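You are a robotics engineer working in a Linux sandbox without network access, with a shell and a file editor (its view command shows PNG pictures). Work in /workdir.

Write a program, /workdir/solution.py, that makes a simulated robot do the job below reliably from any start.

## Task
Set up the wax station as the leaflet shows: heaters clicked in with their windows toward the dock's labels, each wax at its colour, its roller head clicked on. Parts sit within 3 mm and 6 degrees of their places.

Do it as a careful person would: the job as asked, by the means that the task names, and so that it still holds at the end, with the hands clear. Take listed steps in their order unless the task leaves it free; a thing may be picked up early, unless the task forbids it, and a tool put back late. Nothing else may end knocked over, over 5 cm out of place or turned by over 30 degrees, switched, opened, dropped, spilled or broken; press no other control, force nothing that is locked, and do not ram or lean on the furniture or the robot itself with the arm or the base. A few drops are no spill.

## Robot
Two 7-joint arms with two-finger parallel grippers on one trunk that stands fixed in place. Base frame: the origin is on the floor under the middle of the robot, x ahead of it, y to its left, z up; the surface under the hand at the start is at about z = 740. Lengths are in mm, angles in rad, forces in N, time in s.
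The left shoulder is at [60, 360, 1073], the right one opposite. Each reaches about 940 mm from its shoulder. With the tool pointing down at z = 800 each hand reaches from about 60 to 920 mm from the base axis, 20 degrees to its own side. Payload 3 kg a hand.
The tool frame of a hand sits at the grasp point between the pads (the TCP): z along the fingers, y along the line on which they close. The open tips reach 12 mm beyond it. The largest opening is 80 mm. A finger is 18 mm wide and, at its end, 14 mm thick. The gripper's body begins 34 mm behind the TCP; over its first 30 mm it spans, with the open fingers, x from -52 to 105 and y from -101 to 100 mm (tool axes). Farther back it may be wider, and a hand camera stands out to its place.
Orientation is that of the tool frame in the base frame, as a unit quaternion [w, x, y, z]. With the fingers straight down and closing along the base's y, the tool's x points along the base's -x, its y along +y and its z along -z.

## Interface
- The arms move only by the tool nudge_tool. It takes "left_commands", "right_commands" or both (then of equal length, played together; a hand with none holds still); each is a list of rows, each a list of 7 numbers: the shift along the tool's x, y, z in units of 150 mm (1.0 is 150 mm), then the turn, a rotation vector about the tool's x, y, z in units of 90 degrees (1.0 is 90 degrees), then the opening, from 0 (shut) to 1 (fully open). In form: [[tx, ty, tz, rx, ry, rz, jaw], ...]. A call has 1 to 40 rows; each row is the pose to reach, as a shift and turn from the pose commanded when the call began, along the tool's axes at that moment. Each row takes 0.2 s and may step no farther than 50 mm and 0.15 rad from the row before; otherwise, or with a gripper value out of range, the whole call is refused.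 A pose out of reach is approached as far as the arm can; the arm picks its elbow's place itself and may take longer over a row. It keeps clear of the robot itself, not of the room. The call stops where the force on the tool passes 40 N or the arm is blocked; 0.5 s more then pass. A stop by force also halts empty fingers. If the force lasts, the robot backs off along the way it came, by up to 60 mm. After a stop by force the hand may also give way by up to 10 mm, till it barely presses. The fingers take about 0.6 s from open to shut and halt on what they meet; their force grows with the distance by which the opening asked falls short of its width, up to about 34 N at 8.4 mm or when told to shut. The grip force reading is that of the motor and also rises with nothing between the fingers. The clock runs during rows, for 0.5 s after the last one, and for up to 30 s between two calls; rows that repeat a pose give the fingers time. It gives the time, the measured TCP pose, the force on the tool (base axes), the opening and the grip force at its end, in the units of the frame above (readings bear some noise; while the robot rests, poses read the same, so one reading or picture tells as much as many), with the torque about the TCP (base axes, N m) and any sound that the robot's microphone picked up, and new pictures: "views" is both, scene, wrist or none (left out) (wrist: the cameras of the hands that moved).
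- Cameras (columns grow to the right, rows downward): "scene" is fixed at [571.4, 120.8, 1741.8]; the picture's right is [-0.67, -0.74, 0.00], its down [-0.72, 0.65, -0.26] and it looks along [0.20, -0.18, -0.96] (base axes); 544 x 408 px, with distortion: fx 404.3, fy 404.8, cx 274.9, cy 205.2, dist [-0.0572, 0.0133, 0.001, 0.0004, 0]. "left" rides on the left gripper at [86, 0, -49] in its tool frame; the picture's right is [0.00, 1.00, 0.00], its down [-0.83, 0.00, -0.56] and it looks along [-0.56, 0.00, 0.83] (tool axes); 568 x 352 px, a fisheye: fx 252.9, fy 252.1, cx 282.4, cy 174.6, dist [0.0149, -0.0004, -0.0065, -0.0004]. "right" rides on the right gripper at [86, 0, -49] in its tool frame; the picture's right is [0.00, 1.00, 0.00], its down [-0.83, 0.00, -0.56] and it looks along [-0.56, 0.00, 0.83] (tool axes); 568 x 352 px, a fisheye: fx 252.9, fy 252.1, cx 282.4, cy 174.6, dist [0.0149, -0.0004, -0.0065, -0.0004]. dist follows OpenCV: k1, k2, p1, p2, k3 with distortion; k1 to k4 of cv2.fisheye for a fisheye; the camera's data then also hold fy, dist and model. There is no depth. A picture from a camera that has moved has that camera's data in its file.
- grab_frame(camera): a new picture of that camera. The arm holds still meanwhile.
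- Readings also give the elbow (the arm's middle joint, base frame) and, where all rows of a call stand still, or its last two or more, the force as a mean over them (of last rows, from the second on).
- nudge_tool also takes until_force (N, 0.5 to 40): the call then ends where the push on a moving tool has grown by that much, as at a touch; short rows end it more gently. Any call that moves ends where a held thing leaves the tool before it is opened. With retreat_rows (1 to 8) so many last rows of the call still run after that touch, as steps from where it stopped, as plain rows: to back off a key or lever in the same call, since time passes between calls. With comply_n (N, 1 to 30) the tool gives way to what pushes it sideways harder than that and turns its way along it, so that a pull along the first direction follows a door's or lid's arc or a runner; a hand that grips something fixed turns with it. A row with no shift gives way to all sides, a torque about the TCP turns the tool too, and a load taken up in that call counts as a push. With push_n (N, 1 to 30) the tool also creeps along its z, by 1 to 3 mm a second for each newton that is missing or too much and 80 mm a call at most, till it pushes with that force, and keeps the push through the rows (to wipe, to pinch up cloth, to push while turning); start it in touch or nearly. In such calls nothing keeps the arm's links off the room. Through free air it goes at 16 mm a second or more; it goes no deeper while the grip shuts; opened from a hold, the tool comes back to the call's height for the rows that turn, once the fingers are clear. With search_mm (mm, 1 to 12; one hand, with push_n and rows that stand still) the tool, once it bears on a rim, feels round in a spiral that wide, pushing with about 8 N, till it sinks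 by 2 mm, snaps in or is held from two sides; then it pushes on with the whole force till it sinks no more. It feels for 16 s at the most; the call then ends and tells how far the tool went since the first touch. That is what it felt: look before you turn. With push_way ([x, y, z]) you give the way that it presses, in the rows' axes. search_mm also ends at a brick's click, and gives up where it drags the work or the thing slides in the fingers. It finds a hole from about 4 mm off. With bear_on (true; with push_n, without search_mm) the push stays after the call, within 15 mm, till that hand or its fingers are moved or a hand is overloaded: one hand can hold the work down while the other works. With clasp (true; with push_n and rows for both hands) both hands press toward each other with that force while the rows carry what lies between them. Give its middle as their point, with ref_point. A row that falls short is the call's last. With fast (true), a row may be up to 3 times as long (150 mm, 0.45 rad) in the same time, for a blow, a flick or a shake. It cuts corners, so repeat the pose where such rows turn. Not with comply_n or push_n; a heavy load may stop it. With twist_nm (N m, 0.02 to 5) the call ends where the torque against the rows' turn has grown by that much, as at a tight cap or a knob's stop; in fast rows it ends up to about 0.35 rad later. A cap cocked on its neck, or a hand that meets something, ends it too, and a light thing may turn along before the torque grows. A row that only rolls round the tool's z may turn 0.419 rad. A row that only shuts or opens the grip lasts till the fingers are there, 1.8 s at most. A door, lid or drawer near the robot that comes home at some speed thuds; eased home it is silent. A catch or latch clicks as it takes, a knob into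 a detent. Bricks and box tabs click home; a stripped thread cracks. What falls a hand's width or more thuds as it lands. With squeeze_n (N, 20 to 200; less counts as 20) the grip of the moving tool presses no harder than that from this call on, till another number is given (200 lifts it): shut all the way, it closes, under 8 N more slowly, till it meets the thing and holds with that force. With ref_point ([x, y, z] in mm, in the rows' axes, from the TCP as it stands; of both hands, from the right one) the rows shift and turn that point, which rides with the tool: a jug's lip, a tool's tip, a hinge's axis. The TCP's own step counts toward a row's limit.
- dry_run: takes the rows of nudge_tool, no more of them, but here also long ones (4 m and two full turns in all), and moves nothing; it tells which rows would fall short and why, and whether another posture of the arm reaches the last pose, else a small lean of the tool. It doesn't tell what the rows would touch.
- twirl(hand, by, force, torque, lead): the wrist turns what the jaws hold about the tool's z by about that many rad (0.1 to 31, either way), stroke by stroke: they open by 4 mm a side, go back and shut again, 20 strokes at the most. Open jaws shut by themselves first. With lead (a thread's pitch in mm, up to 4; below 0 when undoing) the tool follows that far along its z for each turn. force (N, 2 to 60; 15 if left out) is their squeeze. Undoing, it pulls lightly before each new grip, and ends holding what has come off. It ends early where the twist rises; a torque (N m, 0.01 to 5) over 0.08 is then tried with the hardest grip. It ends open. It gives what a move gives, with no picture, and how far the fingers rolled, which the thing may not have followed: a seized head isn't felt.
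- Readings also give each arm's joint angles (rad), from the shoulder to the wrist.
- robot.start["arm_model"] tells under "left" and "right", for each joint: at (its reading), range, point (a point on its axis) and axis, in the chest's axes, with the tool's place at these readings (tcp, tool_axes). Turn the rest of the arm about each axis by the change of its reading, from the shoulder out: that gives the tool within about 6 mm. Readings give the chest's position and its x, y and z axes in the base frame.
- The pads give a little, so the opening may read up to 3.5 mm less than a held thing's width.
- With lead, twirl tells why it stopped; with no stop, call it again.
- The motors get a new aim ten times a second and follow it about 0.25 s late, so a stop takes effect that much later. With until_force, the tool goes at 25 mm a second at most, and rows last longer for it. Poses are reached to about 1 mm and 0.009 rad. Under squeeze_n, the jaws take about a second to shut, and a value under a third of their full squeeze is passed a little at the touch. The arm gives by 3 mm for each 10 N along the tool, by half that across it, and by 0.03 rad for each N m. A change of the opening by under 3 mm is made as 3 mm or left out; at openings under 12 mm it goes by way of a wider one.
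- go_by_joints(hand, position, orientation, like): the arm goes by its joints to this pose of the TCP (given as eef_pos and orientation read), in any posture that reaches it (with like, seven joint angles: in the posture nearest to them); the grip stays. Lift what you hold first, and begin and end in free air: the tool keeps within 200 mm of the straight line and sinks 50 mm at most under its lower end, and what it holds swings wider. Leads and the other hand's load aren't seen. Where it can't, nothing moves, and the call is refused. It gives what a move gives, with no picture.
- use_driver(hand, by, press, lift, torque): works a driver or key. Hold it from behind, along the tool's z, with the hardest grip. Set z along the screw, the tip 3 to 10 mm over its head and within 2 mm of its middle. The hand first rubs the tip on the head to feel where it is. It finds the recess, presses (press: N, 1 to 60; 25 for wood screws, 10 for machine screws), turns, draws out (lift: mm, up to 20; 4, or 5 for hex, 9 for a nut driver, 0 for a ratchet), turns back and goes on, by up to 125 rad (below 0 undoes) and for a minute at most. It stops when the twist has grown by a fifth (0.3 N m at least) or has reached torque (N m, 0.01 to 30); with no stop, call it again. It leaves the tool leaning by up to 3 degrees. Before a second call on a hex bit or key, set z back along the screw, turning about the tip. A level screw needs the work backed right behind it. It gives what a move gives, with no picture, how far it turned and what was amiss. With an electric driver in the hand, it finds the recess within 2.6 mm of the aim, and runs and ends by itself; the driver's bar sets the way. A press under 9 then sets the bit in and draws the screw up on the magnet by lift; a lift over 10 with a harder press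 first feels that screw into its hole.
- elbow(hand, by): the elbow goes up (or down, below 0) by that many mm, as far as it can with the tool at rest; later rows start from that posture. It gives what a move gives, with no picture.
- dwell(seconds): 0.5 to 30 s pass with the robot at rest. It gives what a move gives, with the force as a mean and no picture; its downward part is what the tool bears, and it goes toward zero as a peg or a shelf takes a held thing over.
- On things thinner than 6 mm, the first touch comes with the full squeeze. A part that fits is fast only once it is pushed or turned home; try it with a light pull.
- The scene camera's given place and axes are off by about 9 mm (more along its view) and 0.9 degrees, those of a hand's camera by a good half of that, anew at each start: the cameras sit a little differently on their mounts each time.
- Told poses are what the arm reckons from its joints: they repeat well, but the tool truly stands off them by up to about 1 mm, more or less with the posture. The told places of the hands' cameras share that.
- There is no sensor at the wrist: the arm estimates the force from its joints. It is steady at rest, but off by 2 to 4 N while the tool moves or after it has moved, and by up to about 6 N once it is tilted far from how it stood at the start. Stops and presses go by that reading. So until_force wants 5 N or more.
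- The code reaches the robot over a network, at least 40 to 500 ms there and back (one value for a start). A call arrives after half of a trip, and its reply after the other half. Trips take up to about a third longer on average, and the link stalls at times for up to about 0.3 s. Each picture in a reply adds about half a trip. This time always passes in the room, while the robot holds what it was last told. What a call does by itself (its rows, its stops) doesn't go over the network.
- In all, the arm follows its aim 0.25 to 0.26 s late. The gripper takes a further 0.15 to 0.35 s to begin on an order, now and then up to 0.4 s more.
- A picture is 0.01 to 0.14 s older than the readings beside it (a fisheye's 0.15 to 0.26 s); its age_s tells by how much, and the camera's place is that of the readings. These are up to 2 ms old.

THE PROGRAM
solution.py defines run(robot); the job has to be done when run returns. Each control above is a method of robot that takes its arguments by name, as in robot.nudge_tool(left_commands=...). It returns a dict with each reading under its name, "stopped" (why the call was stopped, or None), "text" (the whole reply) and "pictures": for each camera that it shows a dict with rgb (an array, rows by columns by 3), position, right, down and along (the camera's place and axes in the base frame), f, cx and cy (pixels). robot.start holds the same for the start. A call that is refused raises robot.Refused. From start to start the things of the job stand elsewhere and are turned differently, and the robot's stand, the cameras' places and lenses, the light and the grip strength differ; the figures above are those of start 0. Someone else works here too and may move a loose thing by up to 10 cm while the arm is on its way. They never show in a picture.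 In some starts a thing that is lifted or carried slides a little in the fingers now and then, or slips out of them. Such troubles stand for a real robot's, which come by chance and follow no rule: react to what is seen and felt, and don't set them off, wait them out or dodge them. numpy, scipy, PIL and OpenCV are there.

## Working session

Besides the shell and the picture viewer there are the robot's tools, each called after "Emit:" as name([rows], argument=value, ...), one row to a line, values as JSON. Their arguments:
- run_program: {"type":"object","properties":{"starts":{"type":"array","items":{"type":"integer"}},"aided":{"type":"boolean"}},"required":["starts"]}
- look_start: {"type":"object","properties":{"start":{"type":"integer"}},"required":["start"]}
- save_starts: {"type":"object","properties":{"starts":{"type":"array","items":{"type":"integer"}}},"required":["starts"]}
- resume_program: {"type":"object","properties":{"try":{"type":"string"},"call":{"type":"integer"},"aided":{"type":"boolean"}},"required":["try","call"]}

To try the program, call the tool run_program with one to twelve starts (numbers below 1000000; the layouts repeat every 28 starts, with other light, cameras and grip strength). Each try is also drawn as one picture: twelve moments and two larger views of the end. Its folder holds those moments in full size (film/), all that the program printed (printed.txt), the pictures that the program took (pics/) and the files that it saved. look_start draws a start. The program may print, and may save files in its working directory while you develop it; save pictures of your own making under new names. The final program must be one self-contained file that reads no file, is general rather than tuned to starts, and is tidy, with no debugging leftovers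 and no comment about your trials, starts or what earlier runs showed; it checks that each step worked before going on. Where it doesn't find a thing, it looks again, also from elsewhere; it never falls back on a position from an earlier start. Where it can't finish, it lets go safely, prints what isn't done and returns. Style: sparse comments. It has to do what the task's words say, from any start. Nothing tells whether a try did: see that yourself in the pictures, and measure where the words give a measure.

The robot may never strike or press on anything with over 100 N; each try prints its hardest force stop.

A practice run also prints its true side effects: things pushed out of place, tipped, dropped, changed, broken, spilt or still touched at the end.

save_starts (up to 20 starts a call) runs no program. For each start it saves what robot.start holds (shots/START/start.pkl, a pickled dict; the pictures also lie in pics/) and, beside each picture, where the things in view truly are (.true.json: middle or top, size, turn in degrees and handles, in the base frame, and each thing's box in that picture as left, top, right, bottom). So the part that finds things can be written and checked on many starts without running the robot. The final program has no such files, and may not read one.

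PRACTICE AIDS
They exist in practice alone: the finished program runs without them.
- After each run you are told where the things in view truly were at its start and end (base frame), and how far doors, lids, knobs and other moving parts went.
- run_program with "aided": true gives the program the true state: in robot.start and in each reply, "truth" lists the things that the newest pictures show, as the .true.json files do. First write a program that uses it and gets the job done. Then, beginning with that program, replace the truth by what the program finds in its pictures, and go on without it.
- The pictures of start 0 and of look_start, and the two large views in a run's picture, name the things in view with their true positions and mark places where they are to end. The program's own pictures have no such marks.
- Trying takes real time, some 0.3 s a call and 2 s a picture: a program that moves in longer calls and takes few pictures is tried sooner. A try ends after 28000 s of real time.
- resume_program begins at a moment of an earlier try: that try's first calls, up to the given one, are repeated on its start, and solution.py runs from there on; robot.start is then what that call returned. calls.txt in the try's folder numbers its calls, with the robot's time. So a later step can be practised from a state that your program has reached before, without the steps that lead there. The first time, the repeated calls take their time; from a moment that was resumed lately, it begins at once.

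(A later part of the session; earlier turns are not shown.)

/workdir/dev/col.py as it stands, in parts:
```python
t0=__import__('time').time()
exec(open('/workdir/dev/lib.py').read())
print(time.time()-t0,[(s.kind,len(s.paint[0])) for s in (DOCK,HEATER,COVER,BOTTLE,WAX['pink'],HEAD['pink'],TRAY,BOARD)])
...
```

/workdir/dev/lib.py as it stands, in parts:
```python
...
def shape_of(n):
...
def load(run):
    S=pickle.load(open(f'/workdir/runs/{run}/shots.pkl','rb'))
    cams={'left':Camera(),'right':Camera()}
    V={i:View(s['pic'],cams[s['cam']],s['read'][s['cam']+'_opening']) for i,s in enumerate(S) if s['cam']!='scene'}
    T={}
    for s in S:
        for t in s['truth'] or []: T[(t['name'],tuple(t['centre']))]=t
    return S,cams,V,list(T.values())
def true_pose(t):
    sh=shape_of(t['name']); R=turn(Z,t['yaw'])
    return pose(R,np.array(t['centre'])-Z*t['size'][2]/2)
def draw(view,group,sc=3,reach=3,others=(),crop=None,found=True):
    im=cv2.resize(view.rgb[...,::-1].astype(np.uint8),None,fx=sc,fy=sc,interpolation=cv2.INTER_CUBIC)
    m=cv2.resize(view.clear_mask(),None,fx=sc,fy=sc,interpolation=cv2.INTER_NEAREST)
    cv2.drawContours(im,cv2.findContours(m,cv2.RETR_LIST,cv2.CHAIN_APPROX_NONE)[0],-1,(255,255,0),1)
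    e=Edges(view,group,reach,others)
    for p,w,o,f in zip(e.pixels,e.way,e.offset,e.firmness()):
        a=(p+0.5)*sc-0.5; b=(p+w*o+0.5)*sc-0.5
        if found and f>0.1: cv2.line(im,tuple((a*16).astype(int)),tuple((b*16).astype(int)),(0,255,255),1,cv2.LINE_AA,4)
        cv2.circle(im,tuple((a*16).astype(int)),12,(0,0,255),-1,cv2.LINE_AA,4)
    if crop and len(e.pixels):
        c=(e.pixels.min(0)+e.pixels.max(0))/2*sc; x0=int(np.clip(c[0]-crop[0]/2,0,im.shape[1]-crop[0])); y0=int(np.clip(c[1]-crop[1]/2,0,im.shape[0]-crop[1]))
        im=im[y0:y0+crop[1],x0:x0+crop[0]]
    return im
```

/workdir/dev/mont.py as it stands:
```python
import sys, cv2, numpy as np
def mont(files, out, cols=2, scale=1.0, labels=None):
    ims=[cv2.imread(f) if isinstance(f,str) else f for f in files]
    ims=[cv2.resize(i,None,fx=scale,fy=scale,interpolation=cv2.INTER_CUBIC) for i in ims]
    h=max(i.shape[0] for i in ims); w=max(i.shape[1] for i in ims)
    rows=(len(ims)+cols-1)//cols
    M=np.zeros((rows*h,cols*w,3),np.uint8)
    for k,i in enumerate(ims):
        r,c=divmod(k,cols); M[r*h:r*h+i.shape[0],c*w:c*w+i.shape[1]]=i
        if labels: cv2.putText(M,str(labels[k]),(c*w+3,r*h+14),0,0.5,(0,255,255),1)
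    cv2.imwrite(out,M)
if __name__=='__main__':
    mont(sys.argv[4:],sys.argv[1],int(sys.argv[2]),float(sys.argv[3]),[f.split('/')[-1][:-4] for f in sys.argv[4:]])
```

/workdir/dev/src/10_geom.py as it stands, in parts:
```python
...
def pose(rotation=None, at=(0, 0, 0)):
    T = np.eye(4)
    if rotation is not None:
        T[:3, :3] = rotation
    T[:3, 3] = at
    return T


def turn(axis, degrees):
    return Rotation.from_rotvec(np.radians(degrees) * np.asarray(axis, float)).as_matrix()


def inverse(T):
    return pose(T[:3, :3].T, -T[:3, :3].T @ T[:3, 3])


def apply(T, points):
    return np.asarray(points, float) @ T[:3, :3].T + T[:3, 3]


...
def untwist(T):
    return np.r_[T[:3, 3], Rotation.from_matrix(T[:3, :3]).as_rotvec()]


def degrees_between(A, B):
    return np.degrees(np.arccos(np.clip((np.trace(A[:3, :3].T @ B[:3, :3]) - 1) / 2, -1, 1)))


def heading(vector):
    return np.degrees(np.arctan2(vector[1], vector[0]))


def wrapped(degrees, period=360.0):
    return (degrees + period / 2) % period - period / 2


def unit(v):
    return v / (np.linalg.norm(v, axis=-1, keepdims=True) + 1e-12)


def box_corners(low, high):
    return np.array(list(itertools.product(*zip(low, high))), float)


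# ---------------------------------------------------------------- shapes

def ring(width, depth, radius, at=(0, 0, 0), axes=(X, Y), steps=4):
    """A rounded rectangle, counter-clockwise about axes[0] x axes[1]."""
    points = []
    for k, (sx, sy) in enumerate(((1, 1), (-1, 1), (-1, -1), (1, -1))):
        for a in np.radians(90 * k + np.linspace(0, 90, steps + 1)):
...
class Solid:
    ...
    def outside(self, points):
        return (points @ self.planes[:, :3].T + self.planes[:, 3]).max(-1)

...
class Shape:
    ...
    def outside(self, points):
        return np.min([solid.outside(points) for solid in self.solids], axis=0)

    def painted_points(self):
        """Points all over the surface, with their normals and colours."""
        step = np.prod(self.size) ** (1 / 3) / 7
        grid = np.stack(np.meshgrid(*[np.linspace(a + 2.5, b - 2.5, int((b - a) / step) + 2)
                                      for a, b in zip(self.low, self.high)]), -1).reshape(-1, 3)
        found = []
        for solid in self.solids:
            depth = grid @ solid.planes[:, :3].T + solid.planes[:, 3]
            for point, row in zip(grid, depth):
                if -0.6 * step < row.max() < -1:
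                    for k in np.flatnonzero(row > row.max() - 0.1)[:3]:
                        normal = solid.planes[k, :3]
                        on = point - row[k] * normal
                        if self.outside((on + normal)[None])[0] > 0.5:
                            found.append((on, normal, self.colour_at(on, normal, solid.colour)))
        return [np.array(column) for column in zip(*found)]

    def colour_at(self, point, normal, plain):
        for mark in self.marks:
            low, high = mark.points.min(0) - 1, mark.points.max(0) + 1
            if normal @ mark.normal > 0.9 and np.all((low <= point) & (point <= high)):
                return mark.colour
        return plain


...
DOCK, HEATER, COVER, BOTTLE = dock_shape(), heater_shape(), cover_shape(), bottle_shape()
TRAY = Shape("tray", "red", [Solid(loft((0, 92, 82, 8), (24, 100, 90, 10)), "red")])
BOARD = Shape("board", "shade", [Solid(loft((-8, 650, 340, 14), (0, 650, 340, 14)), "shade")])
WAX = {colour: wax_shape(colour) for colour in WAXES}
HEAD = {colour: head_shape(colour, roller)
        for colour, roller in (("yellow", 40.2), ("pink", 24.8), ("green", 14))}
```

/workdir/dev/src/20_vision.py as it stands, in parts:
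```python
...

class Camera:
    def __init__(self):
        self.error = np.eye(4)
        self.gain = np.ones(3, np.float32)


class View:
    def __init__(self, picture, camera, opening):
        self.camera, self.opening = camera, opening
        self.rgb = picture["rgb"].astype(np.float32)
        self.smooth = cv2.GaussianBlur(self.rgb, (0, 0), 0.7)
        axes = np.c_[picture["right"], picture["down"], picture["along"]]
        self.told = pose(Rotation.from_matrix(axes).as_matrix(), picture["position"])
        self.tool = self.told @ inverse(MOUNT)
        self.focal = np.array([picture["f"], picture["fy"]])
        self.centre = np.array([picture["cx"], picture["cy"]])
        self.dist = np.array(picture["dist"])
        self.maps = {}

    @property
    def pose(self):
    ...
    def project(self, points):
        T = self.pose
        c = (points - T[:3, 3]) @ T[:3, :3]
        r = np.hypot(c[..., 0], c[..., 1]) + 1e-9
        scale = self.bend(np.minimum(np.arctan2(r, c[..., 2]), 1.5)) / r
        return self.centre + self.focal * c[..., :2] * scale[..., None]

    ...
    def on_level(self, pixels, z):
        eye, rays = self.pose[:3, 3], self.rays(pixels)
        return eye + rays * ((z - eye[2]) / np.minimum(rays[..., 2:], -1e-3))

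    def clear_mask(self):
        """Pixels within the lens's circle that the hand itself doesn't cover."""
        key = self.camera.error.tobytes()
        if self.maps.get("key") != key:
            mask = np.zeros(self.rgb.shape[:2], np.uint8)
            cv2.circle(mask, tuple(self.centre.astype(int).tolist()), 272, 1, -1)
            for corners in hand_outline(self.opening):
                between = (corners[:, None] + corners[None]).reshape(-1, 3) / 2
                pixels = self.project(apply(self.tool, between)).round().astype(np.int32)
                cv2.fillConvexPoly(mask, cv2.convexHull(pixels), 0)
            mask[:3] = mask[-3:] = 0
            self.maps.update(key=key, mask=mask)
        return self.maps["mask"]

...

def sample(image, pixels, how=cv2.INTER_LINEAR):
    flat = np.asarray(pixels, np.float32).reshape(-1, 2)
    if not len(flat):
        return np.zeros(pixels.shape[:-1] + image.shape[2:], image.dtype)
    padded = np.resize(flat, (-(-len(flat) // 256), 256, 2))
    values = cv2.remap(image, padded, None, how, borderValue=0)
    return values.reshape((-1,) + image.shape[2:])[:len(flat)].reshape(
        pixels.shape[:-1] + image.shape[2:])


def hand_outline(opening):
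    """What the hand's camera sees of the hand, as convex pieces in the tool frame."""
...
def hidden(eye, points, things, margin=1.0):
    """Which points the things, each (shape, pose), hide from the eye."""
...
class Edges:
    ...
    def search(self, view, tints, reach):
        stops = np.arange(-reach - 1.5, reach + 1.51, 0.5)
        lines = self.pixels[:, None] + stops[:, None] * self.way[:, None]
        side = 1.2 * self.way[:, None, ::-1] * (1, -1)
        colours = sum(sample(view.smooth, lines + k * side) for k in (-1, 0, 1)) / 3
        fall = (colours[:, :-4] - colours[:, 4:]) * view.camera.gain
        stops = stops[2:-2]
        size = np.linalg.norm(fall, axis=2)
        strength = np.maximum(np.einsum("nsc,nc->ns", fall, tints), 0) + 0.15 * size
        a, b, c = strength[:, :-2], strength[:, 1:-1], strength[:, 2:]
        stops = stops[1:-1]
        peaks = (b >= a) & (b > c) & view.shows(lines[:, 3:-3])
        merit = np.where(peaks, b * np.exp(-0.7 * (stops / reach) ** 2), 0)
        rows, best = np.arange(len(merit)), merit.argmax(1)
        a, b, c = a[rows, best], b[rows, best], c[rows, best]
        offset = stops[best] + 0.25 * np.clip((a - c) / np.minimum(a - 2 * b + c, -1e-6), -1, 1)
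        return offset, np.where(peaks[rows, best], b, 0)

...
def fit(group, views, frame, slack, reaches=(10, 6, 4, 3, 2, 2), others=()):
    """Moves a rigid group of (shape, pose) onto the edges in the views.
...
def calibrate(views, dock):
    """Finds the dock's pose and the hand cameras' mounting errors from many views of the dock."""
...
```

View /workdir/view/a.png

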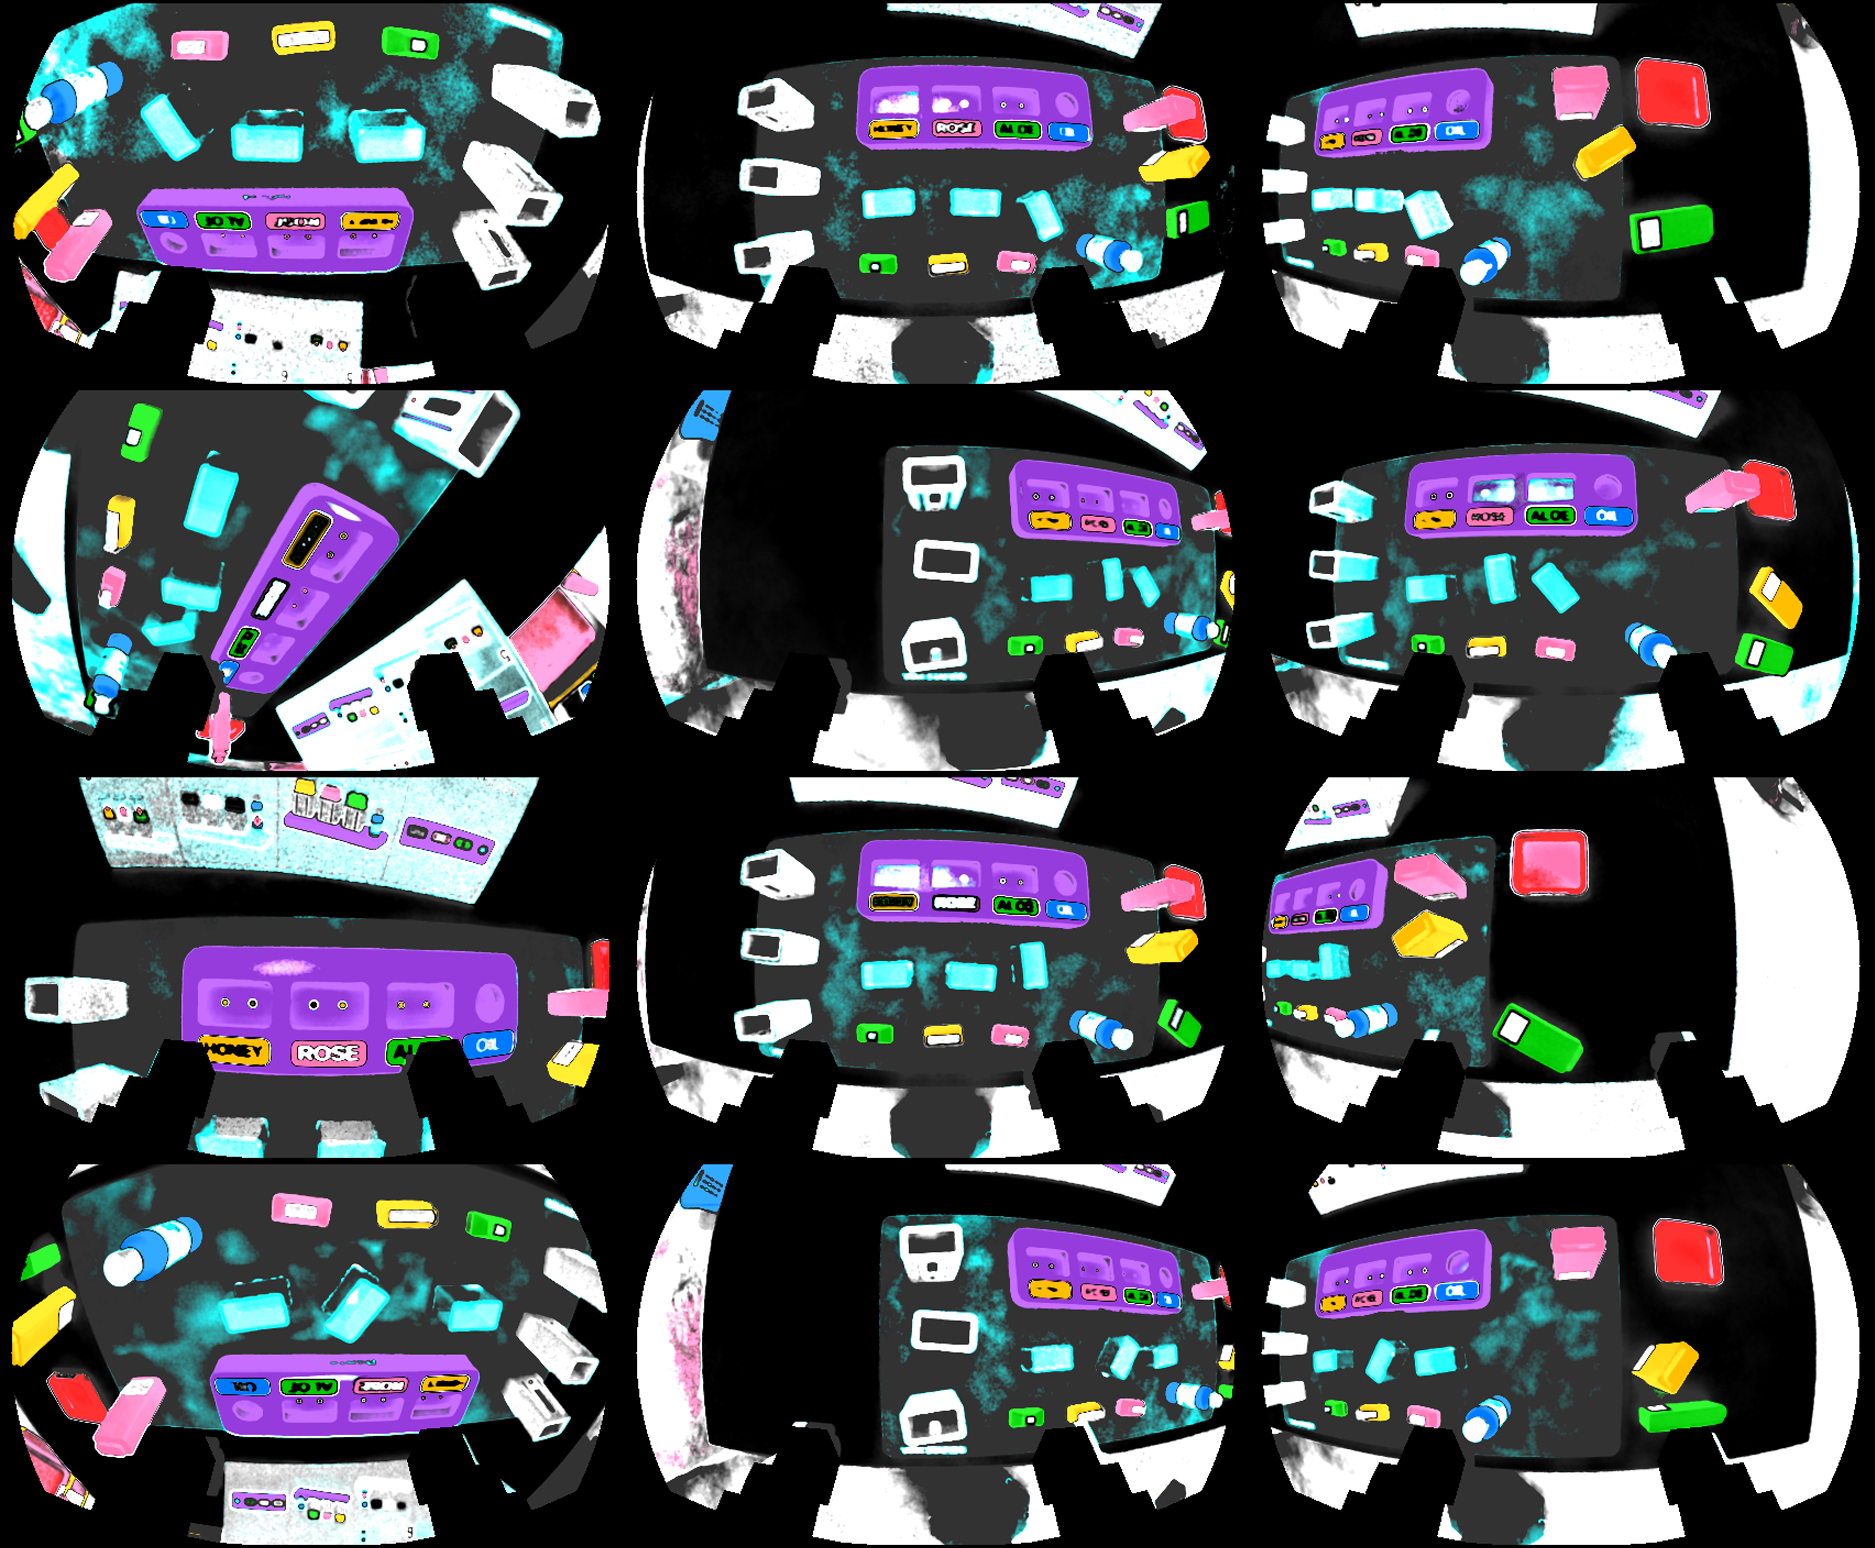

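```bash
cd /workdir; python3 - <<'E'
import re
p='dev/src/20_vision.py'; s=open(p).read()
s=s.replace('''        self.error = np.eye(4)
        self.gain = np.ones(3, np.float32)
''','''        self.error = np.eye(4)
''')
s=s.replace('''        self.maps = {}

''','''        self.grey, self.colours, self.mask = None, None, None
        self.balance(None)

''')
s=s.replace("* view.camera.gain","* (90 / view.grey)")
a=s.index("    def clear_mask(self):"); b=s.index("def sample(")
s=s[:a]+'''    def draw(self, mask, corners, value):
        """Fills the outline of a convex piece, which the lens bends."""
        between = (corners[:, None] + corners[None]).reshape(-1, 3) / 2
        cv2.fillConvexPoly(mask, cv2.convexHull(self.project(between).round().astype(np.int32)), value)

    def balance(self, dock):
        """Masks the hand and reads the colours, with the dark board as their measure."""
        self.mask = np.zeros(self.rgb.shape[:2], np.uint8)
        cv2.circle(self.mask, tuple(self.centre.astype(int).tolist()), 272, 1, -1)
        for corners in hand_outline(self.opening):
            self.draw(self.mask, apply(self.tool, corners), 0)
        self.mask[:3] = self.mask[-3:] = self.mask[:, :3] = self.mask[:, -3:] = 0
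        colours = self.smooth[self.mask > 0][::40]
        low, high = 10, 35
        if dock is not None:
            pixels = self.project(apply(dock @ BOARD_AT, grid(BOARD.low + 10, BOARD.high - 10, 10)))
            if self.shows(pixels).sum() > 100:
                colours, low, high = sample(self.smooth, pixels[self.shows(pixels)]), 15, 70
        colours = colours[np.argsort(colours.sum(1))]
        self.grey = np.median(colours[len(colours) * low // 100:len(colours) * high // 100], 0) + 1
        self.colours = colour_maps(self.smooth / self.grey)
        if dock is not None:
            pixels = np.dstack(np.mgrid[:self.mask.shape[0]:4, :self.mask.shape[1]:4][::-1])
            ground = apply(inverse(dock), self.on_level(pixels, dock[2, 3]))[..., :2]
            beyond = np.any((ground < WORKTOP[0]) | (ground > WORKTOP[1]), -1)
            beyond = cv2.resize(beyond.astype(np.uint8), self.mask.shape[::-1]) > 0
            self.colours[beyond, -3:] = np.minimum(self.colours[beyond, -3:], 0.5)

    def shows(self, pixels):
        return sample(self.mask, pixels, cv2.INTER_NEAREST) > 0


def ramp(value, middle, width):
    return np.clip(0.5 + (value - middle) / width, 0, 1)


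def colour_maps(rgb):
    """How much each pixel looks like each of COLOURS, from 0 to 1."""
    hue, saturation, _ = np.moveaxis(cv2.cvtColor(rgb, cv2.COLOR_RGB2HSV), 2, 0)
    light = rgb.mean(2) + 0.01
    warm = (rgb[..., 0] - rgb[..., 2]) / light
    greenish = (rgb[..., 1] - (rgb[..., 0] + rgb[..., 2]) / 2) / light
    maps = [ramp(spread - np.abs(wrapped(hue - middle)), 0, 8) * ramp(saturation, least, 0.06)
            * ramp(-saturation, -most, 0.06) * ramp(light, 0.45, 0.2)
            for middle, spread, least, most in HUES.values()]
    plain = ramp(0.078 - np.abs(greenish), 0, 0.04)
    white = ramp(light + 6 * np.clip(warm, 0, 0.1), 1.65, 0.3) * ramp(-saturation, -0.27, 0.08)
    around = np.where((plain > 0.5) & (saturation < 0.12), light, 1).astype(np.float32)
    around = cv2.resize(cv2.blur(around, (5, 5)), None, fx=0.25, fy=0.25)
    around = cv2.morphologyEx(around, cv2.MORPH_OPEN, np.ones((25, 25), np.uint8))
    around = cv2.resize(cv2.blur(around, (9, 9)), light.shape[::-1])
    clear = ramp(light / np.maximum(around, 0.95), 1.25, 0.25) * ramp(-np.abs(warm), -0.09, 0.05)
    maps += [white * plain, clear * plain * ramp(-light, -2.3, 0.4), ramp(-light, -1.3, 0.4)]
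    return np.dstack(maps).astype(np.float32)


'''+s[b:]
s=s.replace('''

class Camera:''','''# Hue with its spread, then the least and the most saturation.
HUES = {"green": (114, 35, 0.25, 2), "pink": (-9, 22, 0.2, 0.56), "red": (4, 18, 0.5, 2),
        "yellow": (38, 17, 0.38, 2), "blue": (205, 25, 0.24, 2), "purple": (280, 32, 0.1, 0.5)}
COLOURS = [*HUES, "white", "clear", "shade"]


class Camera:''',1)
open(p,'w').write(s)
p='dev/src/10_geom.py'; s=open(p).read()
s=s.replace('''def box_corners(low, high):
    return np.array(list(itertools.product(*zip(low, high))), float)
''','''def box_corners(low, high):
    return np.array(list(itertools.product(*zip(low, high))), float)


def grid(low, high, pitch):
    """Points on the level z = 0."""
    return np.array(list(itertools.product(np.arange(low[0], high[0], pitch),
                                           np.arange(low[1], high[1], pitch), [0.0])))
''')
s=s.replace('''        grid = np.stack(np.meshgrid(*[np.linspace(a + 2.5, b - 2.5, int((b - a) / step) + 2)
                                      for a, b in zip(self.low, self.high)]), -1).reshape(-1, 3)
        found = []
        for solid in self.solids:
            depth = grid @ solid.planes[:, :3].T + solid.planes[:, 3]
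            for point, row in zip(grid, depth):
                if -0.6 * step < row.max() < -1:
                    for k in np.flatnonzero(row > row.max() - 0.1)[:3]:
                        normal = solid.planes[k, :3]
                        on = point - row[k] * normal
                        if self.outside((on + normal)[None])[0] > 0.5:
                            found.append((on, normal, self.colour_at(on, normal, solid.colour)))
        return [np.array(column) for column in zip(*found)]
''','''        random = np.random.default_rng(0)
        hulls = [ConvexHull(solid.corners) for solid in self.solids]
        faces = np.vstack([hull.points[hull.simplices] for hull in hulls])
        normals = np.vstack([hull.equations[:, :3] for hull in hulls])
        plain = [solid.colour for solid, hull in zip(self.solids, hulls) for _ in hull.simplices]
        areas = np.linalg.norm(np.cross(faces[:, 1] - faces[:, 0], faces[:, 2] - faces[:, 0]), axis=1)
        chosen = random.choice(len(faces), count, p=areas / areas.sum())
        points = np.einsum("nk,nki->ni", random.dirichlet((1, 1, 1), count), faces[chosen])
        bare = self.outside(points + normals[chosen]) > 0.5
        points, chosen = points[bare], chosen[bare]
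        colours = [self.colour_at(p, normals[k], plain[k]) for p, k in zip(points, chosen)]
        return points, normals[chosen], np.array([COLOURS.index(colour) for colour in colours])
''')
s=s.replace('''    def painted_points(self):
        """Points all over the surface, with their normals and colours."""
        step = np.prod(self.size) ** (1 / 3) / 7
''','''    def painted_points(self, count=700):
        """Points all over the surface, with their normals and colours."""
''')
s=s.replace('''# ---------------------------------------------------------------- shapes

''','''# ---------------------------------------------------------------- shapes

COLOURS = ["green", "pink", "red", "yellow", "blue", "purple", "white", "clear", "shade"]


''')
s+='''
# In the dock's frame: the board under it, and the stretch of the table where things may be.
BOARD_AT = pose(at=(0, -85, 0))
WORKTOP = np.array([(-470.0, -275.0), (560.0, 120.0)])
'''
open(p,'w').write(s)
p='dev/src/20_vision.py'; s=open(p).read()
s=s.replace('COLOURS = [*HUES, "white", "clear", "shade"]\n','')
open(p,'w').write(s)
p='dev/lib.py'; s=open(p).read()
s=s.replace("view.clear_mask()","view.mask")
open(p,'w').write(s)
E
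cat > dev/src/30_find.py <<'E'


# ---------------------------------------------------------------- finding shapes by their colours

UPRIGHT = [np.eye(3)]
TOPPLED = [turn(X, 90), turn(Y, 90), turn(X, -90), turn(X, 180)]


def free_masks(views, things):
    """For each view, the pixels that neither the hand nor the known things fill."""
    masks = [view.mask.copy() for view in views]
    for view, mask in zip(views, masks):
        for shape, T in things:
            view.draw(mask, apply(T, box_corners(shape.low - 1, shape.high + 1)), 0)
    return masks


def pixel_indices(view, points):
    pixels = np.clip(view.project(points).round(), 0, np.array(view.mask.shape[::-1]) - 1)
    return pixels[..., 1].astype(int), pixels[..., 0].astype(int)


def agreement(shape, poses, views, masks, count=None):
    """For each pose, the area whose colours bear the shape out, less the rest; and both together."""
    points, normals, colours = (column[:count] for column in shape.paint)
    points = points @ poses[:, :3, :3].transpose(0, 2, 1) + poses[:, None, :3, 3]
    normals = normals @ poses[:, :3, :3].transpose(0, 2, 1)
    if shape.kind == "cover":
        normals = normals * (normals[..., 2:] > 0.7)
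    score, area = np.zeros((2, len(poses)))
    for view, mask in zip(views, masks):
        toward = view.pose[:3, 3] - points.mean(1)
        weights = np.einsum("npi,ni->np", normals, toward / np.sum(toward ** 2, 1)[:, None])
        n, p = np.nonzero(weights > 0)
        rows, columns = pixel_indices(view, points[n, p])
        weights = weights[n, p] * mask[rows, columns] * 300 / len(colours)
        score += np.bincount(n, weights * (2 * view.colours[rows, columns, colours[p]] - 1), len(poses))
        area += np.bincount(n, weights, len(poses))
    return score, area


def likely_spots(shape, height, spots, views, masks, count):
    """The spots over which the views agree on the shape's colour."""
    levels = [0.98] if shape.kind == "cover" else [0.2, 0.5, 0.8, 0.95]
    points = spots[:, None] + np.outer(levels, Z * height)
    own, white = COLOURS.index(shape.colour), COLOURS.index("white")
    share = 0.5 if white in shape.paint[2] else 0.0
    total, seen = np.zeros((2, len(spots)))
    for view, mask in zip(views, masks):
        rows, columns = pixel_indices(view, points)
        like = np.maximum(view.colours[rows, columns, own], share * view.colours[rows, columns, white])
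        total += np.mean(mask[rows, columns] * like, 1)
        seen += np.mean(mask[rows, columns], 1)
    merit = total / (seen + 0.5)
    best = np.argsort(-merit)[:count]
    return spots[best[merit[best] > 0.25]]


def guesses(shape, postures, spots, views, masks, count):
    """The poses, all unlike each other, that explain the most of the colours."""
    poses = []
    for posture in postures:
        height = np.abs(posture[2]) @ shape.size
        period = 180 if abs(posture[2, 2]) > 0.5 and shape.kind != "dock" else 360
        for spot in likely_spots(shape, height, spots, views, masks, 160):
            for yaw in range(0, period, 12):
                R = turn(Z, yaw) @ posture
                poses.append(pose(R, spot + Z * height / 2 - R @ shape.middle))
    if not poses:
        return []
    poses = np.array(poses)
    poses = poses[np.argsort(-agreement(shape, poses, views, masks, 90)[0])[:500]]
    scores = agreement(shape, poses, views, masks, 400)[0]
    found = []
    for k in np.argsort(-scores):
        if len(found) == count or scores[k] < max(0.4 * scores.max(), 0):
            break
        if all(np.linalg.norm(apply(poses[k], shape.middle) - apply(T, shape.middle)) > 14
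               or degrees_between(poses[k], T) > 30 for T in found):
            found.append(poses[k])
    return found


def nearest_views(shape, T, views, others, count):
    """The views that show the most of a shape."""
    points = apply(T, shape.paint[0][:60])
    merits = [np.mean(view.shows(view.project(points)) & ~hidden(view.pose[:3, 3], points, others))
              / np.linalg.norm(view.pose[:3, 3] - T[:3, 3]) for view in views]
    return [views[k] for k in np.argsort(merits)[::-1][:count] if merits[k] > 0]


def window_evidence(T, views, others):
    """Above zero where the views show a heater's window on the side where the pose has it."""
    evidence = 0.0
    for view, side in itertools.product(views, (-1, 1)):
        points = apply(T, [(x, 18 * side, z) for z in range(46, 82, 5) for x in (0, -11, 11)])
        eye, pixels = view.pose[:3, 3], view.project(points)
        toward = eye - points.mean(0)
        weight = side * T[:3, 1] @ unit(toward) - 0.15
        seen = (view.shows(pixels) & ~hidden(eye, points, others)).reshape(-1, 3).all(1)
        if weight > 0 and seen.any():
            light = sample(view.smooth, pixels).mean(1).reshape(-1, 3)[seen] + 1
            darker = np.clip(1 - light[:, 0] / light[:, 1:].min(1), 0, 0.3)
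            evidence -= side * weight * np.sum(darker - 0.12) * 300 / np.linalg.norm(toward)
    return evidence


def is_upright(T):
    return T[2, 2] > 0.99


class Scene:
    """What is known of the things on the table."""

    def __init__(self, dock):
        self.dock = dock

    def ground(self, points):
        """The height of the board or the table under the points."""
        local = apply(inverse(self.dock @ BOARD_AT), points)[..., :2]
        on_board = np.all(np.abs(local) < BOARD.high[:2], -1)
        return self.dock[2, 3] - BOARD.size[2] * ~on_board

    def spots(self, pitch):
        spots = apply(self.dock, grid(*WORKTOP, pitch))
        spots[:, 2] = self.ground(spots)
        return spots

    def refine(self, shape, T, views, others, slack=8.0):
        """Fits a resting shape to the views. Gives its pose and how well they bear it out."""
        views = nearest_views(shape, T, views, others, 5)
        if not views:
            return T, 0.0
        sag = (0.5, 0.3, 0.3) if is_upright(T) else (3, 4, 4)
        for reaches in ((9, 6, 4), (3, 2, 2)):
            frame = pose(at=apply(T, shape.middle))
            motion, support, _ = fit([(shape, T)], views, frame, (slack, slack, *sag, 2 * slack),
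                                     reaches, others)
            T = motion @ T
            if is_upright(T):
                middle = apply(T, shape.middle)
                T = pose(turn(Z, heading(T[:3, 0])), (*middle[:2], self.ground(middle)))
        score, area = agreement(shape, T[None], views, free_masks(views, others))
        return T, support * np.clip(0.5 + 0.5 * score[0] / (area[0] + 0.01), 0, 1)

    def search(self, shape, views, others):
        """The pose of a shape anywhere among the others, and how sure it is."""
        masks, spots = free_masks(views, others), self.spots(5)
        for other, T in others:
            spots = spots[other.outside(apply(inverse(T), spots + Z * 12)) > 5]
        best = None, 0.0
        for postures in (UPRIGHT, TOPPLED[:3 if shape.kind == "heater" else 2] + TOPPLED[3:]):
            for guess in guesses(shape, postures, spots, views, masks, 4):
                best = max(best, self.refine(shape, guess, views, others), key=lambda found: found[1])
            if best[1] > 0.6:
                break
        T, sureness = best
        if T is not None and shape.kind == "heater" and window_evidence(T, views, others) < 0:
            T = T @ pose(turn(Z, 180))
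        return T, sureness


def rough_dock(views):
    spots = grid((450, -500), (1100, 500), 8) + Z * 748
    found = guesses(DOCK, UPRIGHT, spots, views, free_masks(views, []), 2)
    fits = [(fit([(DOCK, T)], views, T, (20, 20, 5, 1, 1, 10), (20, 14, 10, 6, 4, 3)), T) for T in found]
    fits = [(support, motion @ T) for (motion, support, _), T in fits if support > 0.4]
    return max(fits, key=lambda found: found[0])[1] if fits else None
E
cat > dev/t_find.py <<'E'
exec(open('/workdir/dev/lib.py').read())
import os
runs=sys.argv[1:] or [r for r in sorted(os.listdir('/workdir/runs')) if r[:3] in('008','009')]
for r in runs:
    S,cams,V,TR=load(r); V=list(V.values())
    t0=time.time()
    d=rough_dock(V[:1]); td=true_pose([t for t in TR if 'dock' in t['name']][0])
    print(r,'rough',untwist(inverse(td)@d)[:3],'%.1f'%degrees_between(td,d),'%.1fs'%(time.time()-t0),end=' ')
    d=pose(turn(Z,heading(d[:3,0])),d[:3,3])
    for v in V: v.balance(d)
    d,used=calibrate(V,d)
    for v in V: v.balance(d)
    print('cal',untwist(inverse(td)@d)[:3],len(used),'%.1fs'%(time.time()-t0))
    sc=Scene(d); known=[(DOCK,d)]
    for sh in [TRAY,*WAX.values(),BOTTLE,HEATER,HEATER,HEATER,*HEAD.values(),COVER,COVER,COVER,COVER,HEATER,WAX['pink'],HEAD['yellow']]:
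        t0=time.time(); T,q=sc.search(sh,V,known)
        if T is None: print('   ',sh.kind,sh.colour,'none'); continue
        m=apply(T,sh.middle)
        t=min([t for t in TR if shape_of(t['name']) is sh] or [dict(centre=[0,0,0],yaw=0,tilt=0)],key=lambda t:np.linalg.norm(m-t['centre']))
        dy=wrapped(heading(T[:3,0])-t['yaw'],360 if sh is HEATER else 180)
        print('   %-7s %-6s q %.2f'%(sh.kind,sh.colour,q),m-t['centre'],'dyaw %.1f'%dy,'tilt %.0f/%d'%(np.degrees(np.arccos(min(T[2,2],1))),t['tilt']),'%.1fs'%(time.time()-t0),('win %.1f'%window_evidence(T,V,known) if sh is HEATER else ''),('axis %.0f yaw %.0f'%(heading(T[:3,2]),t['yaw']) if t['tilt']>10 else ''))
        if q>0.4: known.append((sh,T))
E
python3 dev/t_find.py 008_start0 009_start67
```

```text
008_start0 rough [ 4.11 -5.98  1.29] 0.7 0.2s cal [-0.26  1.08  0.37] 13 2.2s
   tray    red    q 0.51 [1.14 0.74 0.37] dyaw 0.1 tilt 0/0 2.8s  
   wax     yellow q 0.73 [0.57 0.48 0.37] dyaw -0.8 tilt 0/0 0.8s  
   wax     pink   q 0.69 [0.99 0.39 0.37] dyaw -2.2 tilt 0/0 0.8s  
   wax     green  q 0.64 [0.84 0.56 0.79] dyaw 0.3 tilt 91/90 2.7s  axis -83 yaw -173
   bottle  blue   q 0.55 [0.98 0.3  0.37] dyaw -60.6 tilt 0/0 3.1s  
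   heater  white  q 0.60 [-0.84 -0.    0.14] dyaw -179.2 tilt 179/0 3.6s win 0.1 
   heater  white  q 0.51 [ 0.84 -0.34  0.37] dyaw 0.3 tilt 0/0 4.1s win 0.9 
   heater  white  q 0.49 [-0.34 -0.68  0.37] dyaw -1.1 tilt 0/0 3.5s win 0.4 
   head    yellow q 0.47 [-0.42  0.45  0.27] dyaw 0.0 tilt 0/0 1.9s  
   head    pink   q 0.52 [0.75 0.48 0.27] dyaw -1.3 tilt 0/0 1.9s  
   head    green  q 0.49 [0.92 0.05 0.27] dyaw 0.2 tilt 0/0 2.0s  
   cover   clear  q 0.74 [0.85 0.53 0.37] dyaw 0.4 tilt 0/0 0.6s  
   cover   clear  q 0.59 [0.83 0.28 0.37] dyaw -0.3 tilt 0/0 2.1s  
   cover   clear  q 0.57 [ 0.63 -0.06 -0.69] dyaw -0.2 tilt 178/0 2.0s  
    cover clear none
    heater white none
    wax pink none
    head yellow none
009_start67 rough [-0.98 -5.96 -5.02] 1.0 0.3s cal [-0.14  0.4  -0.64] 13 2.1s
   tray    red    q 0.68 [ 1.9  -0.47 -0.64] dyaw 0.0 tilt 0/0 0.6s  
   wax     yellow q 0.60 [ 1.46 -1.   -0.64] dyaw 0.6 tilt 0/0 2.9s  
   wax     pink   q 0.72 [ 1.18  0.27 -0.64] dyaw -0.9 tilt 0/0 0.8s  
   wax     green  q 0.63 [ 1.18 -0.16  0.93] dyaw -4.3 tilt 93/90 2.4s  axis -88 yaw 93
   bottle  blue   q 0.53 [ 0.94 -0.14 -0.64] dyaw -53.6 tilt 0/0 2.8s  
   heater  white  q 0.73 [-0.38  0.55 -0.64] dyaw -0.3 tilt 0/0 0.8s win 0.0 
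   heater  white  q 0.65 [ 0.27  0.66 -0.64] dyaw -0.2 tilt 0/0 0.8s win 0.4 
   heater  white  q 0.57 [-0.05  0.28 -0.64] dyaw -0.7 tilt 0/0 3.4s win 1.2 
   head    yellow q 0.66 [ 0.56 -0.41 -0.74] dyaw -1.1 tilt 0/0 0.5s  
   head    pink   q 0.64 [ 1.18 -0.29 -0.74] dyaw -0.7 tilt 0/0 0.6s  
   head    green  q 0.67 [ 0.5  -0.52 -0.74] dyaw -0.1 tilt 0/0 0.6s  
   cover   clear  q 0.73 [-0.26  0.34 -0.64] dyaw -0.5 tilt 0/0 0.7s  
   cover   clear  q 0.73 [ 0.33  0.64 -0.64] dyaw 0.1 tilt 0/0 0.7s  
   cover   clear  q 0.68 [ 0.61  1.03 -0.64] dyaw -0.2 tilt 0/0 0.5s  
    cover clear none
    heater white none
    wax pink none
    head yellow none
```

```bash
cd /workdir; cat > /tmp/v.py <<'E'
exec(open('/workdir/dev/lib.py').read())
ims=[]
for r in ('008_start0','009_start67'):
    S,cams,V,TR=load(r); V=list(V.values())
    d=true_pose([t for t in TR if 'dock' in t['name']][0])
    for v in V: v.balance(d)
    d,used=calibrate(V,d)
    for t in sorted([t for t in TR if 'roll-on' in t['name']],key=lambda t:t['centre'][0]):
        T=true_pose(t); row=[]
        for side in (-1,1):
            xs,zs=np.meshgrid(np.arange(-32,32,0.7),np.arange(104,-2,-0.7))
            P=apply(T,np.dstack([xs,xs*0+18*side,zs]))
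            for v in V[:9]:
                c=side*T[:3,1]@unit(v.pose[:3,3]-P[70,40])
                im=sample(v.rgb,v.project(P))[...,::-1].astype(np.uint8).copy()
                if c<0.08: im*=0
                cv2.putText(im,'%.2f'%c,(2,12),0,0.4,(0,255,255),1); row.append(im)
        ims.append(np.hstack(row))
cv2.imwrite('/workdir/view/a.png',np.vstack(ims))
E
python3 /tmp/v.py
```

```text
(no output)
```

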